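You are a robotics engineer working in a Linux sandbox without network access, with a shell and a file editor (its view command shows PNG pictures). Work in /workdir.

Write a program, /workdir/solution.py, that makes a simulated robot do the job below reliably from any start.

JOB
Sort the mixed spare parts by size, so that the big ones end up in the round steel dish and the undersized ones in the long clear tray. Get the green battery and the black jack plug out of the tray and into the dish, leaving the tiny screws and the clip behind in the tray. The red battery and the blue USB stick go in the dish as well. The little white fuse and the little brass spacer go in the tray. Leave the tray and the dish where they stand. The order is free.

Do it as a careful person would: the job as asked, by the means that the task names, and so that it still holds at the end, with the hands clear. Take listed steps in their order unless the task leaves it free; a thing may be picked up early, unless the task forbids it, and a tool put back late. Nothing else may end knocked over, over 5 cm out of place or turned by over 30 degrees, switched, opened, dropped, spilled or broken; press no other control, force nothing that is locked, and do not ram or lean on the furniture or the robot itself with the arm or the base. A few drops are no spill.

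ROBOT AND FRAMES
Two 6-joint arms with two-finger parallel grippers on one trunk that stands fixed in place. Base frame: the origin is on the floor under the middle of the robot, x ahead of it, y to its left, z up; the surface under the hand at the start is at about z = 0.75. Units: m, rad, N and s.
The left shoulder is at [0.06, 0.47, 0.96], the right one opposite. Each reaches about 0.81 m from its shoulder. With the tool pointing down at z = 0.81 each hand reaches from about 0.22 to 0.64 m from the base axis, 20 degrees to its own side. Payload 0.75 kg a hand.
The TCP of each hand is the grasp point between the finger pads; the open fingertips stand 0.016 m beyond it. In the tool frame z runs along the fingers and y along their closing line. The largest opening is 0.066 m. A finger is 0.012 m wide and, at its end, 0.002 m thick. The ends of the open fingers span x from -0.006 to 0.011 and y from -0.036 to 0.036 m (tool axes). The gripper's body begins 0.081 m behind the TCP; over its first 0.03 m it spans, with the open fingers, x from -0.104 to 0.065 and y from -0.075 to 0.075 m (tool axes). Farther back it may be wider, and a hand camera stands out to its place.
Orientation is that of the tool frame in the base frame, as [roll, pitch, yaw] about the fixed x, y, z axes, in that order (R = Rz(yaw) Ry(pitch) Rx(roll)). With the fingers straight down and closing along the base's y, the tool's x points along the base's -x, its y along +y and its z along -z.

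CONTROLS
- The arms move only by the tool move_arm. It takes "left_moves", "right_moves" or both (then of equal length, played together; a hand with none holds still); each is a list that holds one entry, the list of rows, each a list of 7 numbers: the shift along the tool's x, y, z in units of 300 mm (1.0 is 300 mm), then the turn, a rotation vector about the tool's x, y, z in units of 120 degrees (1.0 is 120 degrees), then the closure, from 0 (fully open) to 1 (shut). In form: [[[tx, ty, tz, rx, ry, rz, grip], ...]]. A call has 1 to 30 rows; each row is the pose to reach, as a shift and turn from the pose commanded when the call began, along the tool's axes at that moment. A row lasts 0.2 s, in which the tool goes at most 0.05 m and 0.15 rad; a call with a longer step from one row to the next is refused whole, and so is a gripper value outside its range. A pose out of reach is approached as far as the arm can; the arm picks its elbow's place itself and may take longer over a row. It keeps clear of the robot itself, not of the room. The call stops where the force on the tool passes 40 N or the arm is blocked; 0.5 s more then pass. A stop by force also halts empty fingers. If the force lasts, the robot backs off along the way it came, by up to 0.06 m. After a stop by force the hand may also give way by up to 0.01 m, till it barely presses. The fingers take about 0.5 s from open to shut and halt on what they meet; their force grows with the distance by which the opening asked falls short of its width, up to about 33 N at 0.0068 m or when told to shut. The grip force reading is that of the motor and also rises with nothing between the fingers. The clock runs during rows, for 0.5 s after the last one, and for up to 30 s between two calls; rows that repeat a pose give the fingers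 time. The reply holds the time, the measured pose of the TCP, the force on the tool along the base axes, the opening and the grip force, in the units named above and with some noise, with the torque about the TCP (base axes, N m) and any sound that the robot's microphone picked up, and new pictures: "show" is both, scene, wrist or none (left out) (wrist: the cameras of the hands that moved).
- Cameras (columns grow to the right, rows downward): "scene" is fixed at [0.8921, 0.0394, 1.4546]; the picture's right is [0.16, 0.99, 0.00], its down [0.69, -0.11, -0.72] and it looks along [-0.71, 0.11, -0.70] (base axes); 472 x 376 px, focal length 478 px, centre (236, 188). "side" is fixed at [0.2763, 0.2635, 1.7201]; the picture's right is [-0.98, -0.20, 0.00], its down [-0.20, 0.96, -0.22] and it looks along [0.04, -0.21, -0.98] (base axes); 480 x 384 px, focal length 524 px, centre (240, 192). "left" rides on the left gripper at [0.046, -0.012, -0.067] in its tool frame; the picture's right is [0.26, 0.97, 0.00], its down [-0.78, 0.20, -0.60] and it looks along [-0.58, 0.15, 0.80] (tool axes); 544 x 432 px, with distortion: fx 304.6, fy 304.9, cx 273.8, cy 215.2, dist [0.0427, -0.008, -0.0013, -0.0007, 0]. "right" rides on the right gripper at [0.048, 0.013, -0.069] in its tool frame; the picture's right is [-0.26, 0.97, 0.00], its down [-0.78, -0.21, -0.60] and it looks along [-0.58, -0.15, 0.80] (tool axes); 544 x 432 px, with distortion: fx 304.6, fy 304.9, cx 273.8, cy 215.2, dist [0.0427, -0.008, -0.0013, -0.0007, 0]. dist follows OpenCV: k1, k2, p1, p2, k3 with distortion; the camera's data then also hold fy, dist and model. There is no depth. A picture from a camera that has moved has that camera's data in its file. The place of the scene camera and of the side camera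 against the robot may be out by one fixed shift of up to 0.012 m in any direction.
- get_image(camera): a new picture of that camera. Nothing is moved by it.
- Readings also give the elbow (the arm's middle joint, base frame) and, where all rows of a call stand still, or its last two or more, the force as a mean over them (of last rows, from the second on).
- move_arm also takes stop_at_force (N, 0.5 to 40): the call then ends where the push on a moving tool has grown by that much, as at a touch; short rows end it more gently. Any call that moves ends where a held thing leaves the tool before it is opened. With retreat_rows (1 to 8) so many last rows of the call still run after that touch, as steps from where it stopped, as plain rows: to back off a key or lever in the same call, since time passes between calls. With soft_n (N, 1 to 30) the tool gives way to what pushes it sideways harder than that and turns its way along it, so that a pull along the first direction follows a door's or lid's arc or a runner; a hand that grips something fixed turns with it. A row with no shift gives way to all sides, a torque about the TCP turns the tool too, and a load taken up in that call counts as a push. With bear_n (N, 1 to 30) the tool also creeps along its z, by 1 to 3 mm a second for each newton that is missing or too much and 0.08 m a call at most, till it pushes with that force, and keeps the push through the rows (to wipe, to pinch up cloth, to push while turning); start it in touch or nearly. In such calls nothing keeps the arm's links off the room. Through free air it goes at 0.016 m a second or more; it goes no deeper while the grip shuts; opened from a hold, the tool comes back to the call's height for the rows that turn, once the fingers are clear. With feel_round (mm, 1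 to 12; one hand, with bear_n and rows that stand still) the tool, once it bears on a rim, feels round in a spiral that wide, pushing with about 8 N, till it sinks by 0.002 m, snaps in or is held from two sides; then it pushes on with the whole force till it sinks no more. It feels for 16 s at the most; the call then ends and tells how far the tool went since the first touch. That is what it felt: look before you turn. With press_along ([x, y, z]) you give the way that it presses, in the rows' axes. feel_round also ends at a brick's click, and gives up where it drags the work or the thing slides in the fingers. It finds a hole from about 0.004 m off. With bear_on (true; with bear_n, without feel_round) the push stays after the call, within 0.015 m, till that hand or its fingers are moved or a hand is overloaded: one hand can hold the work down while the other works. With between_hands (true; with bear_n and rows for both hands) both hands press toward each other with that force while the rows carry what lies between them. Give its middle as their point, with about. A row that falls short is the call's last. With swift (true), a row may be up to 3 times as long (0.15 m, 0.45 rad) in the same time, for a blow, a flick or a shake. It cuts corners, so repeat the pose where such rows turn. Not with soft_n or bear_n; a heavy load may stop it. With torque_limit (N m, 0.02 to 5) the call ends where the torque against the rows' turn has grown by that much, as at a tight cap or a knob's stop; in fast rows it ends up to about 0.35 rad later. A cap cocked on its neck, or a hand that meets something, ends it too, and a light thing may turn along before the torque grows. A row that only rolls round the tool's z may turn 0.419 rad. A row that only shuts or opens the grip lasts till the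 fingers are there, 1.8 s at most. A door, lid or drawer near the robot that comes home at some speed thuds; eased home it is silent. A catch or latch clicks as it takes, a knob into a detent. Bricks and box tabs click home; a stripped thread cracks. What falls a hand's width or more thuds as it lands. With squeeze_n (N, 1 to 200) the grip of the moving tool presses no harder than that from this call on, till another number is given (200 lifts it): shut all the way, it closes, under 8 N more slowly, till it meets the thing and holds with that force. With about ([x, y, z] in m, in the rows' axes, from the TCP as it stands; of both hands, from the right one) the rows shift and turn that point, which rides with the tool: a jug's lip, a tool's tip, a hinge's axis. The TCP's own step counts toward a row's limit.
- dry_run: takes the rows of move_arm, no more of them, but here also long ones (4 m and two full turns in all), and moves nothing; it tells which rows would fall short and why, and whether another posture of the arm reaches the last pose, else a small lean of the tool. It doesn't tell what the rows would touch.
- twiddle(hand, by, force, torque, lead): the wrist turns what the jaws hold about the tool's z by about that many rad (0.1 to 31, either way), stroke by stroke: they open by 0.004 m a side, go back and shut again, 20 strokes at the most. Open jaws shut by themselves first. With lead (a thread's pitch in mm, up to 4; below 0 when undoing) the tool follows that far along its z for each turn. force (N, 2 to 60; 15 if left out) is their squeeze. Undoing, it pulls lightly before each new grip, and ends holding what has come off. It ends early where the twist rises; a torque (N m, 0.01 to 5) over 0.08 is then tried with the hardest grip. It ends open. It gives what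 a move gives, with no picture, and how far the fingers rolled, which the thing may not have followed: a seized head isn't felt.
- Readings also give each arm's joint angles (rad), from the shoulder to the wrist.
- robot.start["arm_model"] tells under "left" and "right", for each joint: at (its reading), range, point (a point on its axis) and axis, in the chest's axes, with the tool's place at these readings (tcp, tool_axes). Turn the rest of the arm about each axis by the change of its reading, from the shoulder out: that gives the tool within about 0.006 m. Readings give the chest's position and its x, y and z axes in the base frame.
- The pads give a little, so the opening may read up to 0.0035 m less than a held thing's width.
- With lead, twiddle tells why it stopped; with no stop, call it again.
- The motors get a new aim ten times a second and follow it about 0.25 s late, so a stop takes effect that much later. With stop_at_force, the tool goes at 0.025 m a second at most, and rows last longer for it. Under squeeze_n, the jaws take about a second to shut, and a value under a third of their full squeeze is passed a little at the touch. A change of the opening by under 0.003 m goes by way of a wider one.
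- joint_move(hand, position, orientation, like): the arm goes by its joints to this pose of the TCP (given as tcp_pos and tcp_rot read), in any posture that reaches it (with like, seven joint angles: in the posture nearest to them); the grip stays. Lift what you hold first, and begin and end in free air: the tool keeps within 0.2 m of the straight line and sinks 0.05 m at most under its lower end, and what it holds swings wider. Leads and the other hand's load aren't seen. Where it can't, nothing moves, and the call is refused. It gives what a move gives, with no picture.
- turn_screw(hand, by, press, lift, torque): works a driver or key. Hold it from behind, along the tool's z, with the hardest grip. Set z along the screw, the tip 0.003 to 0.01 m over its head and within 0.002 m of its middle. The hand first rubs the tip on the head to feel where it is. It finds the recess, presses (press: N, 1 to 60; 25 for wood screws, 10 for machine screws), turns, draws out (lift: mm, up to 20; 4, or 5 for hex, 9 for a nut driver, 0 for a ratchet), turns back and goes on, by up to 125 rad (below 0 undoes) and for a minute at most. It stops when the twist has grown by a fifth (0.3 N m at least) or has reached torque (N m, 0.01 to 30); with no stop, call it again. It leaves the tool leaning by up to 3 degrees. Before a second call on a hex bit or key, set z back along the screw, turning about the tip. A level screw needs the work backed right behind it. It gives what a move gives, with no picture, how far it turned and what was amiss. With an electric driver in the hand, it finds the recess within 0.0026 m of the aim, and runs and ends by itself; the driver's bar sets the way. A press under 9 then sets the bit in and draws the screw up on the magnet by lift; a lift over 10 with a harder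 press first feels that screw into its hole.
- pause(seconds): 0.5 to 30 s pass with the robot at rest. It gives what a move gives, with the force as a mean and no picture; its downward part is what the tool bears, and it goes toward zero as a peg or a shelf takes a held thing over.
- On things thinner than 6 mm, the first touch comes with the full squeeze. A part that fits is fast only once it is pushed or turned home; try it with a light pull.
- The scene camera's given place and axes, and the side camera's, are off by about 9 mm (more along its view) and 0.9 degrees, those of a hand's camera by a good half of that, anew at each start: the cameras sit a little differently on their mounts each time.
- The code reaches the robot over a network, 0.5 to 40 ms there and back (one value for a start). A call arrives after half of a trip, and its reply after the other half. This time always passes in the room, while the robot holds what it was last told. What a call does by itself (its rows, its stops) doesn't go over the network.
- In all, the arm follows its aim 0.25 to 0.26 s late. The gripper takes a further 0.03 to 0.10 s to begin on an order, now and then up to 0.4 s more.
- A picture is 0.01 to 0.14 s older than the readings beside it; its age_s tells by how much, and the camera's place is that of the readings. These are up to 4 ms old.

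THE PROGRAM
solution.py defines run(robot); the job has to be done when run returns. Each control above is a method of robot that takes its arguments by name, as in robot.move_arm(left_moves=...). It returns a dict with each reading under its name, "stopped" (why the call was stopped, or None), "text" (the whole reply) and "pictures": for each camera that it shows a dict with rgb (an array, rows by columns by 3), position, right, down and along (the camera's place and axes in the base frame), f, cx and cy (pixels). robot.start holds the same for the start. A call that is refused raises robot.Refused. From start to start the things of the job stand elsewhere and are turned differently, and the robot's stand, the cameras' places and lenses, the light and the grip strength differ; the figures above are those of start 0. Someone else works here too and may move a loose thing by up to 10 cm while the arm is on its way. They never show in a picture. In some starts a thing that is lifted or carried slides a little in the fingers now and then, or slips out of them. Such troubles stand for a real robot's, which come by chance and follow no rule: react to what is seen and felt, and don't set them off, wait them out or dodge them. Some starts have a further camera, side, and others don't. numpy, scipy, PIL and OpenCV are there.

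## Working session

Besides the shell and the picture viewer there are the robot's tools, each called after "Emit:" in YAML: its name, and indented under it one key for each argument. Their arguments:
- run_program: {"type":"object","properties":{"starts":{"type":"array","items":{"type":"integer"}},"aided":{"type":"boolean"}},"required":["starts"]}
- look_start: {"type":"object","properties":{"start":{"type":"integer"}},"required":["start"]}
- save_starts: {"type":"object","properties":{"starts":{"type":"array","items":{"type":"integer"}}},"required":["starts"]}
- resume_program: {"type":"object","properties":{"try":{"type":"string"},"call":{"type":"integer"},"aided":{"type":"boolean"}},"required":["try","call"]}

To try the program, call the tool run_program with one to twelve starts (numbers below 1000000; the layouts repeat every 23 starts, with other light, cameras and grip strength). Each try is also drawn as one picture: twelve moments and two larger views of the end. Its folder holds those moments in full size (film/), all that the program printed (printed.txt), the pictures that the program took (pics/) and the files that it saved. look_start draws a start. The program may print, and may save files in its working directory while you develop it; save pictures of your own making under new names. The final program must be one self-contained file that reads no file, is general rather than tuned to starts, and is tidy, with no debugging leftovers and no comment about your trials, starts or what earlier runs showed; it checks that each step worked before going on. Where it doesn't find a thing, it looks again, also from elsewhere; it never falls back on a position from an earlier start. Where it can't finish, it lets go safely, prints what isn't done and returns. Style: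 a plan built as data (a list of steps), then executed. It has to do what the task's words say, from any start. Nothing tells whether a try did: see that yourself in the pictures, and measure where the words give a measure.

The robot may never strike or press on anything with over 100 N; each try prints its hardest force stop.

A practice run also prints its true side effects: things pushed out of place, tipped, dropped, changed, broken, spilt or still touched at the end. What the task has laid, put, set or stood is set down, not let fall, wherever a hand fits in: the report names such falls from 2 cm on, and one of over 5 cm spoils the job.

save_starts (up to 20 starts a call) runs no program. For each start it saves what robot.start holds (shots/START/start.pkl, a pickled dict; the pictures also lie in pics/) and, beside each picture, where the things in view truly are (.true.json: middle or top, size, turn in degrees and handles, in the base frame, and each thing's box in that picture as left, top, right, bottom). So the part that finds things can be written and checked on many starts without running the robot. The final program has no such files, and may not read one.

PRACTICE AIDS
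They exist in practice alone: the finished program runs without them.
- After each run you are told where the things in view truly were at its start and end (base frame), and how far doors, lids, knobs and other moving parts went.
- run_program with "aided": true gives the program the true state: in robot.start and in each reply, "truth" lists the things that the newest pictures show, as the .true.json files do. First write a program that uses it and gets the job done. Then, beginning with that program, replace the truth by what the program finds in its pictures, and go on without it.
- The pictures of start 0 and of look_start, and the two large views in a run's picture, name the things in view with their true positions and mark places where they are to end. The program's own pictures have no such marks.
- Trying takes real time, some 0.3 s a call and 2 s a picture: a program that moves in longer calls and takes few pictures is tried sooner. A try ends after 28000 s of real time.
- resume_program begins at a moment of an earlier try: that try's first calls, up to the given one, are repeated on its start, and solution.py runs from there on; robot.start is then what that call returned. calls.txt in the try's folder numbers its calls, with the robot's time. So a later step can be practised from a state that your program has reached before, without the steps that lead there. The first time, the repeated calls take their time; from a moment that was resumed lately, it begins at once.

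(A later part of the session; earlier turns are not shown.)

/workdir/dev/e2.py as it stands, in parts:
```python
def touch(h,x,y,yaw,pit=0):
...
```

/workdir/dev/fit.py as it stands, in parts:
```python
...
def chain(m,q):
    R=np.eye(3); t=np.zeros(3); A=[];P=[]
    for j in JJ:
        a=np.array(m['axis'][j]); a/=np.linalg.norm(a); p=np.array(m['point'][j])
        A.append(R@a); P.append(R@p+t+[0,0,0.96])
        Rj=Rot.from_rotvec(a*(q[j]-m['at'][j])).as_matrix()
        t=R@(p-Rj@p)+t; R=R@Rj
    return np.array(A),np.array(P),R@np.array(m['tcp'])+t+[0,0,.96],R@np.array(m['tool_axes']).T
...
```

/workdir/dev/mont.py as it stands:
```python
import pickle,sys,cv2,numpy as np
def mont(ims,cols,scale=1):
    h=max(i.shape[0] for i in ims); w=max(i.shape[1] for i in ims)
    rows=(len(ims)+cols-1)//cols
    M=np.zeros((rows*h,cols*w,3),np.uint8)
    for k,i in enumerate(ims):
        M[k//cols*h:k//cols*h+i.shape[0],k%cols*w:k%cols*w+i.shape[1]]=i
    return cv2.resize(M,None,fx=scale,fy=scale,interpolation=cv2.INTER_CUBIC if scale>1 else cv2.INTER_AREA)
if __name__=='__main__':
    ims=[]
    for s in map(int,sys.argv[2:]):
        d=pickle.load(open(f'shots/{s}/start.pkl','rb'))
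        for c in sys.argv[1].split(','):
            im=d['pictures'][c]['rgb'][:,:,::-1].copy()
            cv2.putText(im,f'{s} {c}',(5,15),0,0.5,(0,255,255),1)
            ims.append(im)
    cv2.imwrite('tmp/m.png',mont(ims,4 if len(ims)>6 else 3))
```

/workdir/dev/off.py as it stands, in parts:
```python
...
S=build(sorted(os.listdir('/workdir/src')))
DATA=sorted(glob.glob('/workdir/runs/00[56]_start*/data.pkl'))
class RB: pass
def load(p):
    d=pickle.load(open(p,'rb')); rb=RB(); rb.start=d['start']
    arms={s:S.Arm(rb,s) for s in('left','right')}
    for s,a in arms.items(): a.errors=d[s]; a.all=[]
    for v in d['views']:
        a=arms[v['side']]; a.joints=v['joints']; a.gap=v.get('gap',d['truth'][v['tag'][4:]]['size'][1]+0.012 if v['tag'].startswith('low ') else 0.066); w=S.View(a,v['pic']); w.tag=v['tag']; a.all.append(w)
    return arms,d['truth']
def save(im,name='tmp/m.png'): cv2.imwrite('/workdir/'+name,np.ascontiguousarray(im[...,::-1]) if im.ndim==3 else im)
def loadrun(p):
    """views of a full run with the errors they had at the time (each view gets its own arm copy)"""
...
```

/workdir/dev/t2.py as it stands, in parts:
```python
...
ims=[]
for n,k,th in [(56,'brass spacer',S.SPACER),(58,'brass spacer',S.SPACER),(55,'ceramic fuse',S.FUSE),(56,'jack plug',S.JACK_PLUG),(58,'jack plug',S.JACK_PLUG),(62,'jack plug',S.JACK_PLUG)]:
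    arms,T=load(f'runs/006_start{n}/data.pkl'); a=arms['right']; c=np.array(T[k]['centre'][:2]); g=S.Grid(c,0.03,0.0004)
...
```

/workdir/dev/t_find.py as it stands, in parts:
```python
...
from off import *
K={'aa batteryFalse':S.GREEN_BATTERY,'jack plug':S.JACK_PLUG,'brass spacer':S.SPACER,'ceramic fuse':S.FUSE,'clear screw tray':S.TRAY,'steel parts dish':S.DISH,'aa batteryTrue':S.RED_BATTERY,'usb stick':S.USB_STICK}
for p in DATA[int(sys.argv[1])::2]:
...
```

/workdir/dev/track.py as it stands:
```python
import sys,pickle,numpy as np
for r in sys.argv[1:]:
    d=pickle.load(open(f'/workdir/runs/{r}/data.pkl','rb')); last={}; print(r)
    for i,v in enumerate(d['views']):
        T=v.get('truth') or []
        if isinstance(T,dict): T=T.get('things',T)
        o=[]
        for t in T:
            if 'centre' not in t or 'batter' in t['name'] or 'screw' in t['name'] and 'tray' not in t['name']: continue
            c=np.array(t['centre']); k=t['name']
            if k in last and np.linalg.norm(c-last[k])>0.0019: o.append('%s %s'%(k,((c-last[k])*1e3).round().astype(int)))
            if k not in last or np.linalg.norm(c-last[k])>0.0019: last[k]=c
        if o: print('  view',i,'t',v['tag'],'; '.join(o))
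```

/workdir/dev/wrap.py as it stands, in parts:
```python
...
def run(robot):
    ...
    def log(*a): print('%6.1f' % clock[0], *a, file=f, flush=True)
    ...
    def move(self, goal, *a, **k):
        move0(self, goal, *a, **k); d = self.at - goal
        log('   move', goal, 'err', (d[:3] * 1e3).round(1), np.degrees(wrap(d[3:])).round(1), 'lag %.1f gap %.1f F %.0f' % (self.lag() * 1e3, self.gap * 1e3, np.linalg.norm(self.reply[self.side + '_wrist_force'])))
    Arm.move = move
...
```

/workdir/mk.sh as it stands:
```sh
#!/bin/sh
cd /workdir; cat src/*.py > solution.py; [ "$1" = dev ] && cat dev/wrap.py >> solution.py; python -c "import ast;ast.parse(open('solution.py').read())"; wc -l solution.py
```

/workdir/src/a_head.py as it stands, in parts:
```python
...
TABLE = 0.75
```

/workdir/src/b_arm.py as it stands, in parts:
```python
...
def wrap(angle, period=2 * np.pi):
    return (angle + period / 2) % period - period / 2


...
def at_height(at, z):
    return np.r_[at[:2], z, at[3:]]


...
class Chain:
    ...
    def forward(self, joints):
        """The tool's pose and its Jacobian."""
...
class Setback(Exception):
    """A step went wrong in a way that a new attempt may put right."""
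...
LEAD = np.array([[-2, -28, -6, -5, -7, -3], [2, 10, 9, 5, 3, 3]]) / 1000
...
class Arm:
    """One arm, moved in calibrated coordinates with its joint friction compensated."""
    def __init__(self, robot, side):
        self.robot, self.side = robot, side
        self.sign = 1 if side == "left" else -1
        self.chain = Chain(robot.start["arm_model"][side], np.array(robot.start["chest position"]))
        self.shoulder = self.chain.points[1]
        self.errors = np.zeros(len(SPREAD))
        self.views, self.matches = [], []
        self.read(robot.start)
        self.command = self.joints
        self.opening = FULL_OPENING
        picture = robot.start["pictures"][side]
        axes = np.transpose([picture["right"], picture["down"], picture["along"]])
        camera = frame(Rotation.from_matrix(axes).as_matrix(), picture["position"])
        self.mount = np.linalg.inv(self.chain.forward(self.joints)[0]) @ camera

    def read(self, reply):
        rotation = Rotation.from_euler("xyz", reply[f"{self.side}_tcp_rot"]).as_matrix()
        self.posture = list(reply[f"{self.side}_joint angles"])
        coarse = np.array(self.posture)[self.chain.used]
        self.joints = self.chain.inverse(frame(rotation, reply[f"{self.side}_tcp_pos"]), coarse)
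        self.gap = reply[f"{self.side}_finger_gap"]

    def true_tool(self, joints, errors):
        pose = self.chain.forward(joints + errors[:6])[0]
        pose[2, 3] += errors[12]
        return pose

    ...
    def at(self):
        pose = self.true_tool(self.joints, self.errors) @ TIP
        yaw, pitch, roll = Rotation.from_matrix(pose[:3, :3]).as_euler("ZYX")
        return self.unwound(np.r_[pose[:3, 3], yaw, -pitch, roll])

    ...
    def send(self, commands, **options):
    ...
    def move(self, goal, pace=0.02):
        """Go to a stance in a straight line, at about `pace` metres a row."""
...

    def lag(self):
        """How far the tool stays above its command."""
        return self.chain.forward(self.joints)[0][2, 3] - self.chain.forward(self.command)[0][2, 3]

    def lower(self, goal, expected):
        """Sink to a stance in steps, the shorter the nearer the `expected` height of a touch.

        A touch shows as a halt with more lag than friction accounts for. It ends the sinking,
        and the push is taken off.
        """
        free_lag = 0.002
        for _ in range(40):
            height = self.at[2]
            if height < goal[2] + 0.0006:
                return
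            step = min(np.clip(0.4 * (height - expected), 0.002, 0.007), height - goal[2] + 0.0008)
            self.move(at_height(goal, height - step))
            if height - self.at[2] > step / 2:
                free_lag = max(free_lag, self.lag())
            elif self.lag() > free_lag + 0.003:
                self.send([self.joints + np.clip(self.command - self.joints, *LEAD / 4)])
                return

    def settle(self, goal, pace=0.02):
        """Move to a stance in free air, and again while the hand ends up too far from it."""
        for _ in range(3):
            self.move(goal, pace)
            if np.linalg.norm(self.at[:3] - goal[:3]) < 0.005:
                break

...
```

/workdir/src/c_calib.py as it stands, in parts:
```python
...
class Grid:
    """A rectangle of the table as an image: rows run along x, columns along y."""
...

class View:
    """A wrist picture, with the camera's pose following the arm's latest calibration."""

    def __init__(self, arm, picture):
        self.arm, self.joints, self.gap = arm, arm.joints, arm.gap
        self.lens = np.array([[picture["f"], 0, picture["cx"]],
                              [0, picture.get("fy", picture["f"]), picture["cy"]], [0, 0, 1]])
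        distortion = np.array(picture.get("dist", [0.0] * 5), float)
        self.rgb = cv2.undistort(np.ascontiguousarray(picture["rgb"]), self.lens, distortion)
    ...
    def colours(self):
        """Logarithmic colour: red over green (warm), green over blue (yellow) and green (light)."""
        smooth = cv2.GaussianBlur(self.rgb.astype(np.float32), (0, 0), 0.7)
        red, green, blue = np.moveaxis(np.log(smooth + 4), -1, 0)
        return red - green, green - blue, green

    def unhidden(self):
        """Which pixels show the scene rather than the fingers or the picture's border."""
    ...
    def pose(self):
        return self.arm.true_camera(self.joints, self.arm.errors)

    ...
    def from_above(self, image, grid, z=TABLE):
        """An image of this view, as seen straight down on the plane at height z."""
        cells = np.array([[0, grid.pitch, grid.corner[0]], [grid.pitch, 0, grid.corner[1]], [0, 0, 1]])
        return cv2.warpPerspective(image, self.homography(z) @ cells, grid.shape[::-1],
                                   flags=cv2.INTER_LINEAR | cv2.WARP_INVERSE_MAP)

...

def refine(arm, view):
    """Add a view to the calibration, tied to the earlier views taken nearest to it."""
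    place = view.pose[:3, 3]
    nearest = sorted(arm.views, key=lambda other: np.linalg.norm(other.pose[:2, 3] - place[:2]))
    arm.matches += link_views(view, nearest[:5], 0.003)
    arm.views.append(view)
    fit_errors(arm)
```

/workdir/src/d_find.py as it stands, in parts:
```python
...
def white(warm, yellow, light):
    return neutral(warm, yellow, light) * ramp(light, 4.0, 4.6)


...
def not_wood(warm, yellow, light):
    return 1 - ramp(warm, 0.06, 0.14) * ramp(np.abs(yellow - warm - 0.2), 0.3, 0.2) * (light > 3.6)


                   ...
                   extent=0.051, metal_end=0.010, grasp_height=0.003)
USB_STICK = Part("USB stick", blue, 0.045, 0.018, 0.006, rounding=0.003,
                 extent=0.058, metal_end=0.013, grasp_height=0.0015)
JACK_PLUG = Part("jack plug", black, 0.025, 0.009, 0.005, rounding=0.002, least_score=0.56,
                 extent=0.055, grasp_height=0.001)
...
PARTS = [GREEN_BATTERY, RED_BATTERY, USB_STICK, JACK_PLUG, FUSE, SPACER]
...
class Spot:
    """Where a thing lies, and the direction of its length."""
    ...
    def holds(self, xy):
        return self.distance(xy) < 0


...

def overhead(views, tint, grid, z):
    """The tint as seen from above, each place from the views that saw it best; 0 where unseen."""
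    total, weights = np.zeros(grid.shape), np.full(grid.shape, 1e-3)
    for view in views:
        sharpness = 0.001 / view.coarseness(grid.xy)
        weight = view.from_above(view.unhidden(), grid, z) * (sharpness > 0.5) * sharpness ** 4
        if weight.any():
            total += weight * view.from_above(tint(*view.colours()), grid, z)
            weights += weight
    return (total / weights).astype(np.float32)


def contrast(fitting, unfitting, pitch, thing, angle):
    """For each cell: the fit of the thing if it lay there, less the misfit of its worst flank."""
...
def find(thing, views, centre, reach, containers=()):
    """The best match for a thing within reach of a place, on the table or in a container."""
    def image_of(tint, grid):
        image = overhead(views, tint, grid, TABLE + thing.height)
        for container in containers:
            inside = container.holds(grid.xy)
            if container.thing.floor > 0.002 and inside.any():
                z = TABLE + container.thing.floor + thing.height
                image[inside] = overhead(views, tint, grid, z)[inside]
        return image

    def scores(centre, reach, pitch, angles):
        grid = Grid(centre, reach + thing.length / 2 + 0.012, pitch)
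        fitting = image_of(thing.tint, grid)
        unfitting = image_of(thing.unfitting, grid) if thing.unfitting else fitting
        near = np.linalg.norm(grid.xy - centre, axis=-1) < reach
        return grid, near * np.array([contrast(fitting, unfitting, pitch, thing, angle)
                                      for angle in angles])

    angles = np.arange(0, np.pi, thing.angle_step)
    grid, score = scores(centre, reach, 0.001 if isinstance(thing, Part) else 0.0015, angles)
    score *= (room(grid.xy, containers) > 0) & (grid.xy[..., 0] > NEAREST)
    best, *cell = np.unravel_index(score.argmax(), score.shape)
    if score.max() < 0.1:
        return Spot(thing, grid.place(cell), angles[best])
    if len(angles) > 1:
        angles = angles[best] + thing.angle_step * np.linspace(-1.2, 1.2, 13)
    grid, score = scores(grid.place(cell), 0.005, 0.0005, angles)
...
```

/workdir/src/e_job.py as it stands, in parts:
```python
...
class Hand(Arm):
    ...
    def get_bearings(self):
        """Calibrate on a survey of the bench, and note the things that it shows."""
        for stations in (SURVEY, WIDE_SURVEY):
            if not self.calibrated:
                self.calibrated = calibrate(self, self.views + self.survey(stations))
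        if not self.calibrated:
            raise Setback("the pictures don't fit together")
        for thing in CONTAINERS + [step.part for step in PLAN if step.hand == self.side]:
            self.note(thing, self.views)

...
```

```bash
cd /workdir && grep -n "find \[fuse" runs/013_start108/dbg.txt | sed 's/\[dish.*\]\] ->/->/' | cut -c1-150 | head -8; grep -n "find \[tray" runs/013_start108/dbg.txt | cut -c1-150 | sed -n '1,4p;10,20p'; n=$(grep -n "landed on" runs/013_start113/dbg.txt | head -1 | cut -d: -f1); sed -n "$((n-9)),$((n))p" runs/013_start113/dbg.txt | cut -c1-180;  n=$(grep -n "passed its limit" runs/013_start113/dbg.txt | head -1 | cut -d: -f1); sed -n "$((n-6)),$((n+6))p" runs/013_start113/dbg.txt | cut -c1-200; cat > /tmp/v.py <<'EOF'
import sys; sys.path.insert(0,'/workdir/dev')
from off import *
arms,V,d=loadrun('013_start108')
ims=[]
for i in (0,11,18):
    v=V[i]; ims+= [v.rgb, np.dstack([S.not_wood(*v.colours())*255]*3).astype(np.uint8), np.dstack([S.white(*v.colours())*255]*3).astype(np.uint8)]
save(mont(ims,3,0.8))
EOF
python /tmp/v.py
```

```text
19:  32.6 find [fuse [12] [ 0.4 -0.1] 0.3600 -> fuse(0.3549,-0.1283,39°,0.69) 
34:  69.1 find [fuse [view12] [0.4541 0.0793] 0.0595 -> fuse(0.4141,0.1083,0°,0.00) 
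41:  69.1 find [fuse [view13] [ 0.4737 -0.1824] 0.0500 -> fuse(0.4785,-0.2082,4°,0.33) 
98: 108.4 find [fuse [view15] [0.4542 0.0788] 0.0595 -> fuse(0.4552,0.0328,89°,0.00) 
105: 108.4 find [fuse [view16] [ 0.4737 -0.127 ] 0.0500 -> fuse(0.5026,-0.1101,86°,0.65) 
154: 150.5 find [fuse [view19] [ 0.3549 -0.1283] 0.0400 -> fuse(0.3535,-0.1292,39°,0.56) 
160: 158.6 find [fuse [view20 view21] [ 0.4 -0.1] 0.3600 -> fuse(0.3554,-0.1280,39°,0.68) 
163: 164.2 find [fuse [view22] [ 0.3554 -0.128 ] 0.0400 -> fuse(0.3540,-0.1287,39°,0.57) 
16:  32.6 find [tray [12] [ 0.4 -0.1] 0.3600 []] -> tray(0.4728,-0.1220,90°,0.52) 
149: 144.8 find [tray [view18] [ 0.4728 -0.122 ] 0.1100 []] -> tray(0.4692,-0.1227,90°,0.65) 
212: 269.6 find [tray [12] [0.4 0.1] 0.3600 []] -> tray(0.4771,-0.1232,90°,0.28) 
219: 301.4 find [tray [view57 view58] [0.4 0.1] 0.3600 []] -> tray(0.4355,0.2015,89°,0.00) 
307: 435.0 find [tray [view83] [ 0.4693 -0.1137] 0.1100 []] -> tray(0.4668,-0.1155,90°,0.61) 
450: 549.3 find [tray [view92] [ 0.4668 -0.1155] 0.1100 []] -> tray(0.4666,-0.1245,90°,0.66) 
457: 553.7 find [tray [view93] [ 0.4666 -0.1245] 0.1100 []] -> tray(0.4666,-0.1242,90°,0.60) 
506: 656.2 find [tray [view119 view120] [0.4 0.1] 0.3600 []] -> tray(0.3753,0.4368,88°,0.12) 
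519: 695.0 find [tray [12] [0.4 0.1] 0.3600 []] -> tray(0.6784,0.2412,44°,0.21) 
528: 724.3 find [tray [8] [0.4 0.1] 0.3600 []] -> tray(0.4756,-0.1258,90°,0.31) 
  77.3    move [ 0.4257 -0.1704  0.7612  1.5779  0.5     0.    ] err [-0.4 -0.3 -1.3] [-0.2 -0.   0.2] lag 5.6 gap 23.5 F 15
  78.0    move [ 0.4257 -0.1704  0.7579  1.5779  0.5     0.    ] err [-0.6 -0.1  0.5] [-0.2 -0.1  0.3] lag 5.5 gap 23.5 F 13
  78.7    move [ 0.4257 -0.1704  0.7563  1.5779  0.5     0.    ] err [1.  2.2 0.9] [ 0.4  0.5 -0.5] lag 6.4 gap 23.5 F 9
  78.7 lower [right [ 0.4257 -0.1704  0.7569  1.5779  0.5     0.    ] 0.7569] -> None at [ 0.4268 -0.1681  0.7572  1.5854  0.5094 -0.0087] gap 0.0235
  80.0 grip [right 0.0000] -> None at [ 0.4276 -0.1683  0.7572  1.5855  0.5094 -0.0118] gap 0.0133
  82.0    move [ 0.4276 -0.1683  0.7972  1.5855  0.5094 -0.0118] err [-0.3  1.   0.9] [0.2 0.2 0.1] lag -13.5 gap 13.3 F 10
  85.5    move [0.424  0.0976 0.7972 1.0202 0.55   0.    ] err [ 0.5 -1.9 -1.7] [ 0.1 -0.3 -0.6] lag 3.1 gap 13.3 F 26
  86.5    move [0.424  0.0976 0.7886 1.0202 0.55   0.    ] err [1.  2.5 3.6] [ 0.2  0.7 -0.3] lag 5.7 gap 13.3 F 10
  87.2 lower [right [0.424  0.0976 0.7497 1.0202 0.55   0.    ] 0.7697] -> None at [ 0.425   0.0995  0.7912  1.0278  0.5552 -0.0054] gap 0.0133
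  87.2 transfer [right green battery(0.4258,-0.1754,90°,0.79) view13 green battery(0.4240,0.0976,58°,0.00) -0.0200] RAISED Setback('it landed on something')
 246.2    move [ 0.3333 -0.2823  0.756  -0.1825  0.      0.    ] err [-0.5 -0.  -0.3] [-0.3 -0.3  0.2] lag 6.8 gap 15.9 F 6
 247.0    move [ 0.3333 -0.2823  0.7535 -0.1825  0.      0.    ] err [ 0.3 -0.1 -0.2] [-0.   0.   0.2] lag 6.6 gap 15.9 F 4
 247.7    move [ 0.3333 -0.2823  0.7513 -0.1825  0.      0.    ] err [-1.5 -1.2 -0.9] [ 0.2 -0.1 -0.3] lag 5.7 gap 15.8 F 10
 248.4    move [ 0.3333 -0.2823  0.7484 -0.1825  0.      0.    ] err [-1.3 -0.6  1.7] [-0.1 -0.  -0.2] lag 6.2 gap 14.6 F 24
 249.3    move [ 0.3333 -0.2823  0.7481 -0.1825  0.      0.    ] err [-1.1 -0.5  1.9] [-0.1 -0.3 -0.2] lag 8.1 gap 14.5 F 30
 250.1    move [ 0.3333 -0.2823  0.748  -0.1825  0.      0.    ] err [-1.1 -0.6  2. ] [-0.  -0.4 -0.1] lag 10.0 gap 14.6 F 38
 250.8 TEXT stops so far: 1, the hardest at 40 N | stopped in row 1 (right hand): the force on the tool passed its limit at 40 N (the readings are from after the stop); the commanded pose is now the m
 250.8 lower [right [ 0.3333 -0.2823  0.745  -0.1825  0.      0.    ] 0.7500] RAISED Setback('stopped in row 1 (right hand): the force on the tool passed its limit at 40 N (the readings are from after
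 250.8 transfer [right spacer(0.3333,-0.2823,170°,0.74) view24 spacer(0.4248,-0.1612,91°,0.00) 0.0010] RAISED Setback('stopped in row 1 (right hand): the force on the tool passed its limit at 40 N (th
 251.9 TEXT stops so far: 1, the hardest at 40 N
 251.9 grip [right 0.0230] -> None at [ 0.3319 -0.2849  0.7505 -0.1813 -0.0098 -0.0085] gap 0.0220
 253.8 TEXT stops so far: 1, the hardest at 40 N
 253.8    move [ 0.3319 -0.2849  0.798  -0.1813 -0.0098 -0.0085] err [-0.5  1.   0.2] [0.1 0.3 0.5] lag -10.4 gap 22.6 F 11
```

View /workdir/tmp/m.png

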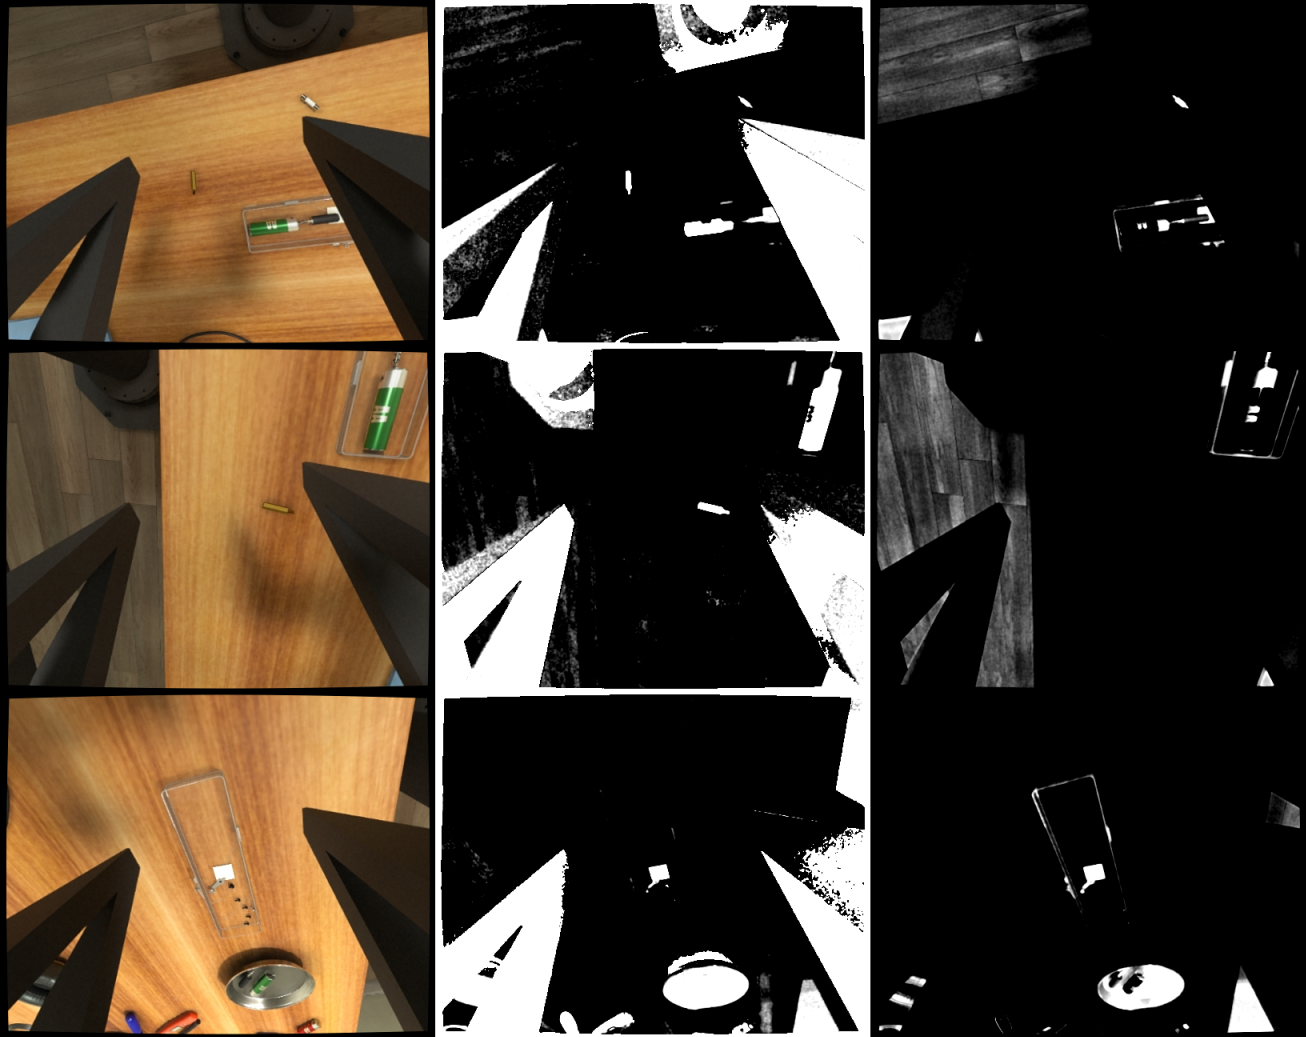

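```bash
cd /workdir && cat > dev/cases.py <<'EOF'
"""cases: (run, side, kind, views, {thing: true xy in the arm's frame}, containers)"""
import sys; sys.path.insert(0,'/workdir/dev')
from off import *
NAMES={'jack plug':'JACK_PLUG','brass spacer':'SPACER','ceramic fuse':'FUSE','clear screw tray':'TRAY','steel parts dish':'DISH','usb stick':'USB_STICK'}
def tr(v):
    T=v.truth or []
    if isinstance(T,dict): T=T.get('things',T)
    return {NAMES[t['name']]:t for t in T if t['name'] in NAMES}
def cases(run):
    arms,V,d=loadrun(run)
    for side,a in arms.items():
        W=[v for v in V if v.side==side]
        if len(W)<12: continue
        sv=W[:12]; T={}
        if hasattr(a,'learn'): a.learn(sv)
        for v in sv: T.update(tr(v))
        dish=S.find(S.DISH,sv,np.array(T['DISH']['centre'][:2]),0.04); off=dish.xy-T['DISH']['centre'][:2]
        def cont(T0):
            return [S.Spot(getattr(S,k),np.array(T0[k]['centre'][:2])+off,np.radians(T0[k]['yaw'])) for k in('DISH','TRAY') if k in T0]
        yield run,side,'survey',sv,dict(T),off,cont(T)
        for i,v in enumerate(W[12:]):
            t=tr(v); T.update(t); z=a.true_tool(v.joints,a.errors)@S.TIP
            kind='close' if z[2,3]<0.82 else 'over' if z[2,3]<0.87 else None
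            if kind: v.n=V.index(v); yield run,side,kind,[v],t,off,cont(T)
def aim(v):
    tip=(v.arm.true_tool(v.joints,v.arm.errors)@S.TIP)[:3,3]; c=v.pose[:3,3]
    return (c+(tip-c)*(c[2]-0.755)/(c[2]-tip[2]))[:2]
RUNS=[p.split('/')[3] for p in sorted(glob.glob('/workdir/runs/01[13-9]_start*/data.pkl'))]
EOF
cat > /tmp/v.py <<'EOF'
import sys; sys.path.insert(0,'/workdir/dev')
from cases import *
np.set_printoptions(precision=2,suppress=True,linewidth=200)
def sample(v,xy,ang,l,w,z):
    sp=S.Spot(S.replace(S.FUSE,length=l,width=w),xy,ang); G=S.Grid(xy,0.02,0.0005); m=sp.holds(G.xy)
    return np.array([np.median(v.from_above(c,G,z)[m]) for c in v.colours()])
rows=[]
for p in DATA+RUNS:
    if p.endswith('pkl'):
        arms,T=load(p); a=arms['right']; sv=[v for v in a.all if v.tag=='survey']
        H={k:([v for v in a.all if v.tag=='hover '+n][0],np.array(T[n]['centre'][:2])) for k,n in(('FUSE','ceramic fuse'),('JACK_PLUG','jack plug'))}; name=p.split('/')[3]
    else:
        H={}; name=p
        for r,side,kind,V,T,off,C in cases(p):
            if side!='right': continue
            if kind=='survey': sv=V
            if kind=='close':
                for k in('FUSE','JACK_PLUG'):
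                    if k in T and k not in H and np.linalg.norm(aim(V[0])-T[k]['centre'][:2])<0.02: H[k]=(V[0],np.array(T[k]['centre'][:2]))
    wood=np.array([np.median(np.concatenate([v.colours()[c][v.wood>0][::50] for v in sv])) for c in range(3)])
    o=[wood]
    for k,l,w in(('FUSE',0.008,0.003),('JACK_PLUG',0.016,0.005)):
        v,xy=H[k]; s=S.find(getattr(S,k),[v],xy,0.025); o.append(sample(v,s.xy,s.angle,l,w,0.754))
    print(name[4:].ljust(9),*o); rows.append(np.concatenate(o))
R=np.array(rows); print(R.mean(0)); print(R.std(0)); print((R[:,3:]-np.tile(R[:,:3],2)).std(0))
EOF
python /tmp/v.py
```

```text
start2    [0.27 0.57 5.04] [-0.03  0.13  5.32] [-0.05  0.06  4.3 ]
start4    [0.37 0.59 4.8 ] [0.04 0.07 5.48] [0.05 0.05 3.98]
start46   [0.36 0.61 4.87] [0.04 0.11 5.43] [0.02 0.07 4.13]
start47   [0.32 0.58 5.04] [0.   0.02 5.56] [0.01 0.06 4.21]
start51   [0.31 0.56 4.96] [0.02 0.17 4.89] [-0.02  0.03  4.07]
start52   [0.32 0.58 4.96] [0.   0.03 5.38] [-0.01  0.06  4.16]
start54   [0.36 0.56 4.91] [0.01 0.02 5.52] [0.01 0.02 4.18]
start55   [0.32 0.57 5.  ] [0.   0.01 5.56] [-0.03  0.03  4.21]
start56   [0.29 0.52 5.01] [-0.01  0.08  5.21] [-0.04  0.    4.07]
start58   [0.33 0.61 4.74] [-0.    0.09  5.32] [-0.01  0.07  3.83]
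start62   [0.29 0.55 4.96] [-0.01  0.1   5.36] [-0.05  0.03  4.06]
start63   [0.33 0.55 4.98] [0.01 0.09 5.21] [-0.02  0.02  4.16]
start67   [0.32 0.54 4.96] [0.   0.03 5.55] [-0.01 -0.    4.11]
start68   [0.35 0.57 4.98] [0.03 0.11 5.25] [0.01 0.04 3.95]
start0    [0.35 0.57 5.02] [0.05 0.13 5.24] [0.03 0.05 4.22]
start4    [0.37 0.59 4.83] [0.06 0.12 5.09] [0.05 0.05 4.1 ]
start7    [0.32 0.51 5.  ] [-0.    0.04  5.5 ] [-0.03 -0.03  4.23]
start105  [0.31 0.59 5.03] [0.01 0.12 5.36] [-0.01  0.07  4.4 ]
start108  [0.37 0.63 4.8 ] [0.06 0.19 4.87] [0.03 0.08 4.05]
start111  [0.35 0.57 4.93] [0.03 0.09 5.32] [0.01 0.04 4.21]
start113  [0.28 0.54 5.16] [-0.    0.1   5.53] [-0.03  0.03  4.51]
start116  [0.33 0.55 4.93] [0.02 0.14 5.1 ] [-0.01  0.02  4.21]
start96   [0.29 0.55 4.97] [-0.02  0.09  5.4 ] [-0.05  0.01  4.29]
[ 0.33  0.57  4.95  0.01  0.09  5.32 -0.01  0.04  4.16]
[0.03 0.03 0.09 0.02 0.05 0.19 0.03 0.03 0.14]
[0.01 0.05 0.19 0.01 0.01 0.09]
```

```bash
cd /workdir && python - <<'EOF'
p='src/c_calib.py'; s=open(p).read()
s=s.replace('''        smooth = cv2.GaussianBlur(self.rgb.astype(np.float32), (0, 0), 0.7)
        red, green, blue = np.moveaxis(np.log(smooth + 4), -1, 0)
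        return red - green, green - blue, green
''','''        smooth = cv2.GaussianBlur(self.rgb.astype(np.float32), (0, 0), 0.7)
        red, green, blue = np.moveaxis(np.log(smooth + 4), -1, 0)
        return np.array([red - green, green - blue, green]) - self.arm.cast[:, None, None]
''')
s=s.replace('''def refine(arm, view):''','''def balance_colours(arm):
    """Take the colour cast and exposure of the arm's camera from the look of the wood."""
    wood = np.hstack([view.colours()[:, view.wood > 0][:, ::20] for view in arm.views])
    arm.cast += np.median(wood, axis=1) - WOOD


def refine(arm, view):''')
s=s.replace('''class View:''','''WOOD = np.array([0.34, 0.53, 4.95])  # the bench's colour in neutral light; see View.colours


class View:''').replace("/ 1000\n\n\nWOOD","/ 1000\nWOOD")
open(p,'w').write(s)
p='src/b_arm.py'; s=open(p).read()
s=s.replace("        self.views, self.matches = [], []\n","        self.cast = np.zeros(3, np.float32)\n        self.views, self.matches = [], []\n")
open(p,'w').write(s)
p='src/e_job.py'; s=open(p).read()
s=s.replace('''            raise Setback("the pictures don't fit together")
''','''            raise Setback("the pictures don't fit together")
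        balance_colours(self)
''')
open(p,'w').write(s)
p='dev/cases.py'; s=open(p).read()
s=s.replace("if hasattr(a,'learn'): a.learn(sv)","a.views=sv; S.balance_colours(a)")
open(p,'w').write(s)
p='dev/off.py'; s=open(p).read()
s=s.replace("    return arms,d['truth']","    for a in arms.values(): a.views=[v for v in a.all if v.tag=='survey']; S.balance_colours(a)\n    return arms,d['truth']")
open(p,'w').write(s)
EOF
cat > /tmp/v.py <<'EOF'
import sys; sys.path.insert(0,'/workdir/dev')
from cases import *
def bal(v): 
    w,y,l=v.colours(); return np.clip(np.exp(np.dstack([l+w,l,l-y]))-4,0,255).astype(np.uint8)
A=[];B=[]
for p in RUNS:
    a=[];b=[]
    for r,side,kind,V,T,off,C in cases(p):
        if kind=='survey': continue
        v=V[0]; dish=C[0]
        if 'JACK_PLUG' in T and T['JACK_PLUG']['centre'][2]>0.762 and np.linalg.norm(aim(v)-dish.xy)<0.06:
            a.append((side,kind,v.from_above(bal(v),S.Grid(dish.xy,0.065,0.0008),0.768)))
    if a:
        pick=[a[0]]+[x for x in a if x[0]=='left'][-1:]+[x for x in a if x[0]=='right' and x[1]=='over'][-1:]
        pick+=[x for x in a if x[1]=='close'][:1] or [pick[0][:2]+(pick[0][2]*0,)]
        A+=[x[2] for x in pick]
save(mont(A,8))
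EOF
python /tmp/v.py
```

```text
(no output)
```

View /workdir/tmp/m.png

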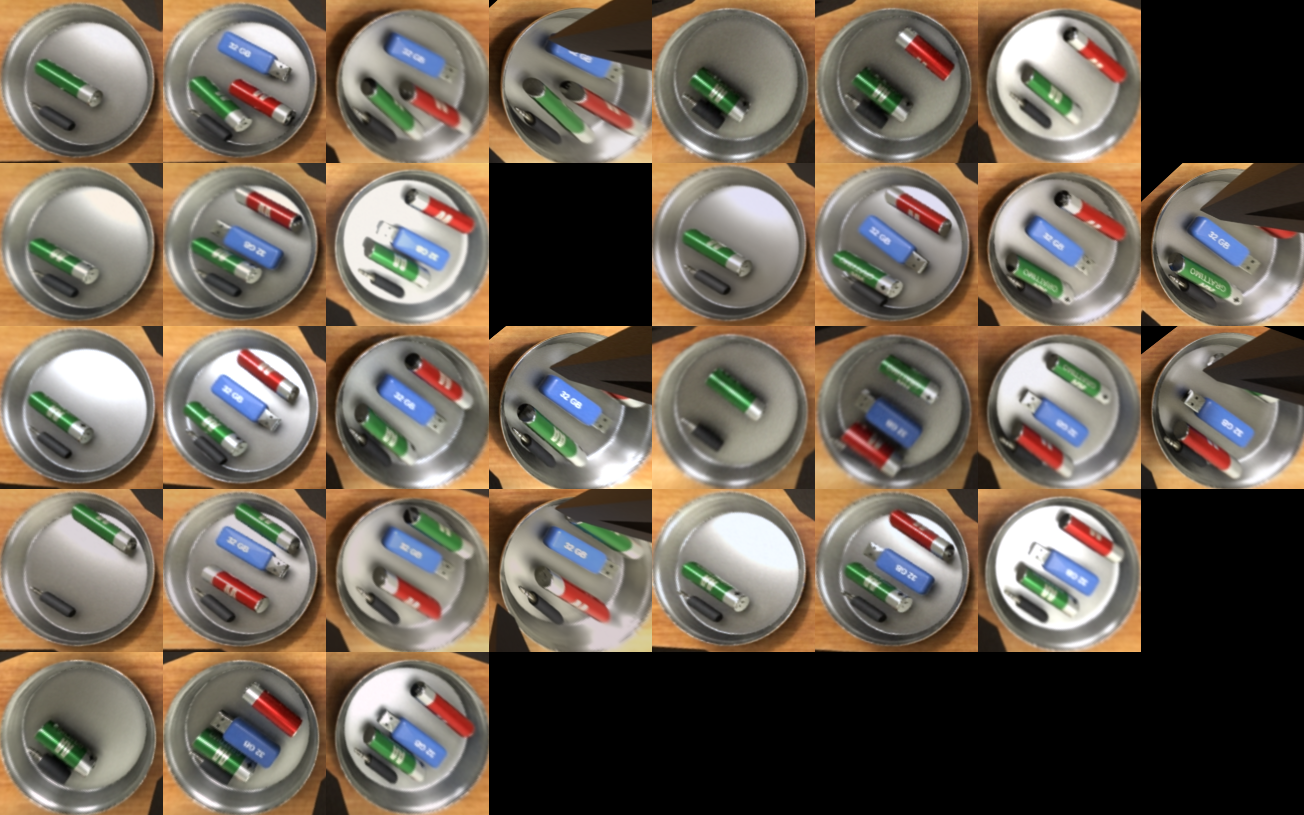

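```bash
cd /workdir && python dev/track.py 013_start{96,105,108,111,113,116} | grep -v "^$" | cut -c1-150 | awk 'length($0)>0' | grep -E "start|dish|\[ *-?[0-9]{2,} +-?[0-9]{1,} +0\]" | head -20; cat > /tmp/v.py <<'EOF'
import sys,re; sys.path.insert(0,'/workdir/dev')
from off import *
for r in ['013_start113','013_start105','011_start0']:
    d=pickle.load(open(f'runs/{r}/data.pkl','rb')); rb=RB(); rb.start=d['start']; A={s:S.Arm(rb,s) for s in('left','right')}
    ends=[float(l.split()[0]) for l in open(f'runs/{r}/dbg.txt') if ' lower ' in l]
    print(r)
    for e in ends[:10]:
        C=[c for c in d['calls'] if c[0]<=e+0.05][-14:]; a=A[C[-1][1]]; a.errors=d[a.side]
        Z=[(a.true_tool(c[3],a.errors)@S.TIP)[2,3]*1e3-750 for c in C]
        k=len(C)-1
        while k>0 and C[k][0]-C[k-1][0]<1.3: k-=1
        print('  '+' '.join('%.1f/%.0f'%(z,c[4][2]) for z,c in list(zip(Z,C))[k+1:]))
EOF
python /tmp/v.py
```

```text
013_start96
013_start105
  view 43 t 388 usb stick [ 9 -6  0]; steel parts dish [-2  1  0]
013_start108
013_start111
  view 40 t 334 usb stick [ -15 -220   14]; steel parts dish [-2  1  0]
013_start113
013_start116
013_start113
  36.0/6 30.5/6 24.3/6 17.2/6 14.1/5 10.0/4 8.4/7 7.3/6
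  42.5/4 41.6/2
  35.0/6 28.0/4 21.0/6 16.9/7 13.9/6 11.6/5 9.7/5 8.8/6 7.4/6 7.4/10 7.4/9 8.0/2
  37.8/6 31.0/6 25.0/5 16.4/6 11.8/6 10.0/6 8.1/5 6.4/6
  36.9/5 27.2/5 22.6/4 20.6/3 19.3/7 18.7/6 18.3/7 17.6/9 17.8/4
  39.6/4 33.4/6 25.6/6 18.8/5 14.1/5 9.1/6 7.5/6 5.9/6 4.8/6
  34.9/5 26.6/5 22.3/6 19.8/5 17.2/6 17.4/6 17.1/9 17.1/3
  36.4/6 25.2/4 18.4/4 12.8/5 7.1/5 2.6/5 -0.4/6 -0.3/13 -0.3/16 -0.2/8
  38.5/4 30.4/3 23.3/5 16.3/5 10.0/5 6.7/4 3.3/5 1.9/6
  38.7/5 32.0/6 24.8/6 16.8/6 9.8/5 5.6/6 3.1/4 0.2/7 -0.1/16 -0.2/21 -0.2/31 0.1/4
013_start105
  36.8/6 30.4/5 22.6/5 15.6/6 12.4/5 10.2/6 7.6/5 5.6/5
  44.8/4 37.9/5 26.5/4 21.0/6 20.4/9 20.2/4
  35.9/5 27.1/6 18.5/5 12.5/5 9.4/6 7.5/5 5.1/5
  34.7/4 27.0/5 19.3/4 18.2/7 17.4/7 17.2/5 17.1/6 17.1/9 17.2/5
  17.8/6 9.9/4 6.4/6 3.8/5 1.2/5 -0.2/9 -0.2/14 -0.2/12 -0.2/4
  33.5/4 25.3/6 16.6/5 12.0/6 6.6/5 2.8/3 1.2/9
  35.6/6 28.2/5 21.1/6 14.7/7 8.5/6 5.5/6 2.3/7 1.4/6 0.3/6 -0.1/6 -0.1/8 -0.1/10 -0.2/6
  34.5/6 26.8/5 18.0/3 10.8/6 5.7/5 1.3/5
  31.7/4 23.0/6 15.5/4 12.3/5 7.2/3 2.9/5
  45.2/4 39.7/5 32.1/5 26.2/5 21.2/5 18.9/5 17.2/6 17.2/7 17.1/11 17.1/12 17.2/1
011_start0
  38.2/6 30.4/5 21.4/5 14.3/5 12.8/5 10.8/6 9.0/6 5.9/6
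  35.8/5 26.3/6 24.1/9 23.9/6 24.1/5
  42.1/-9 36.6/4 29.9/6 20.5/5 15.4/6 10.9/4 10.3/5 9.3/0
  42.3/-9 35.9/5 26.7/5 18.2/5 14.1/6 12.6/5 8.8/4 6.8/5 4.7/5
  30.9/5 20.8/5 19.3/5 18.3/8 18.4/9 18.5/4
  36.3/5 26.6/6 17.4/5 8.5/5 2.6/5 2.0/4 -0.9/7 -0.9/9 -0.9/12 -0.5/2
  32.4/3 25.3/5 17.2/5 9.0/5 6.4/5 4.4/4 1.2/5 1.1/9 0.9/9 0.9/3
  21.0/6 12.1/5 8.0/5 5.3/5 1.9/4 -0.6/8 -0.6/14 -0.6/15 -0.5/3
  34.7/5 26.3/4 15.7/5 9.6/5 6.9/5 3.0/5 2.1/5 0.9/5 0.8/8 0.9/2
  32.5/5 24.2/5 13.5/4 6.8/5 2.7/5 0.1/4
```

```bash
cd /workdir && python - <<'EOF'
p='src/b_arm.py'; s=open(p).read()
i=s.index('    def lag('); j=s.index('    def settle(')
s=s[:i]+'''    def lower(self, goal, expected):
        """Sink to a stance in steps, the shorter the nearer the `expected` height of a touch.

        A touch shows as a halt with more force than friction took in the steps before. It ends
        the sinking, and the push is taken off.
        """
        frictions = [15.0]
        for _ in range(40):
            height = self.at[2]
            if height < goal[2] + 0.0006:
                return
            step = min(np.clip(0.4 * (height - expected), 0.002, 0.007), height - goal[2] + 0.0008)
            self.move(at_height(goal, height - step))
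            if height - self.at[2] > step / 2:
                frictions.append(self.upward_force)
            elif self.upward_force > np.median(frictions) + 3:
                self.send([self.joints + np.clip(self.command - self.joints, *LEAD / 4)])
                return

'''+s[j:]
s=s.replace('''        self.gap = reply[f"{self.side}_finger_gap"]
''','''        self.gap = reply[f"{self.side}_finger_gap"]
        self.upward_force = reply[f"{self.side}_wrist_force"][2]
''')
open(p,'w').write(s)
p='dev/wrap.py'; s=open(p).read()
s=s.replace("self.lag() * 1e3","(self.chain.forward(self.joints)[0][2, 3] - self.chain.forward(self.command)[0][2, 3]) * 1e3").replace("F %.0f' %","F %.0f Fz %.1f' %").replace("_wrist_force'])))","_wrist_force']), self.upward_force))")
open(p,'w').write(s)

p='src/d_find.py'; s=open(p).read()
s=s.replace('''def overhead(views, tint, grid, z):
    """The tint as seen from above, each place from the views that saw it best; 0 where unseen."""
    total, weights = np.zeros(grid.shape), np.full(grid.shape, 1e-3)
''','''def overhead(views, tint, grid, z, unseen=0.0):
    """The tint as seen from above, each place from the views that saw it best."""
    total, weights = np.full(grid.shape, 1e-3 * unseen), np.full(grid.shape, 1e-3)
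''')
i=s.index('    def image_of('); j=s.index('    angles = np.arange(0, np.pi')
s=s[:i]+'''    def image_of(tint, grid, unseen):
        image = overhead(views, tint, grid, TABLE + thing.height, unseen)
        for container in containers:
            inside = container.holds(grid.xy)
            if container.thing.floor > 0.002 and inside.any():
                z = TABLE + container.thing.floor + thing.height
                image[inside] = overhead(views, tint, grid, z, unseen)[inside]
        return image

    def scores(centre, reach, pitch, angles):
        grid = Grid(centre, reach + thing.length / 2 + 0.012, pitch)
        fitting = image_of(thing.tint, grid, unseen=0.0)
        unfitting = image_of(thing.unfitting or thing.tint, grid, unseen=float(thing in PARTS))
        near = np.linalg.norm(grid.xy - centre, axis=-1) < reach
        return grid, near * np.array([contrast(fitting, unfitting, pitch, thing, angle)
                                      for angle in angles])

'''+s[j:]
open(p,'w').write(s)
EOF
cat > /tmp/v.py <<'EOF'
import sys; sys.path.insert(0,'/workdir/dev')
from cases import *
def bal(v): 
    w,y,l=v.colours(); return np.clip(np.exp(np.dstack([l+w,l,l-y]))-4,0,255).astype(np.uint8)
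A=[];Hh=np.zeros((200,200))
for p in RUNS:
    a=[];b=[]
    for r,side,kind,V,T,off,C in cases(p):
        if side!='right': continue
        v=V[0]
        if kind=='survey':
            for v in V:
                c=v.colours(); m=(v.unhidden()>0)&(v.wood>0); Hh+=np.histogram2d(c[0][m],c[1][m],200,[[0,1],[0,1]])[0]
        if kind=='close' and 'FUSE' in T and np.linalg.norm(aim(v)-T['FUSE']['centre'][:2])<0.02 and not a:
            a.append(v.from_above(bal(v),S.Grid(np.array(T['FUSE']['centre'][:2])+off,np.array([0.032,0.025]),0.0004),0.753))
        if kind=='over' and np.linalg.norm(aim(v)-C[1].xy)<0.05: b=[v.from_above(bal(v),S.Grid(C[1].xy,np.array([0.032,0.1]),0.0004),0.753)]
    A.append(np.hstack(a+b))
Hh=np.log1p(Hh); Hh=cv2.resize((Hh/Hh.max()*255).astype(np.uint8),(160,160)); Hh[::16]|=40; Hh[:,::16]|=40
save(mont(A+[np.dstack([Hh]*3)],2))
EOF
python /tmp/v.py
```

```text
(no output)
```

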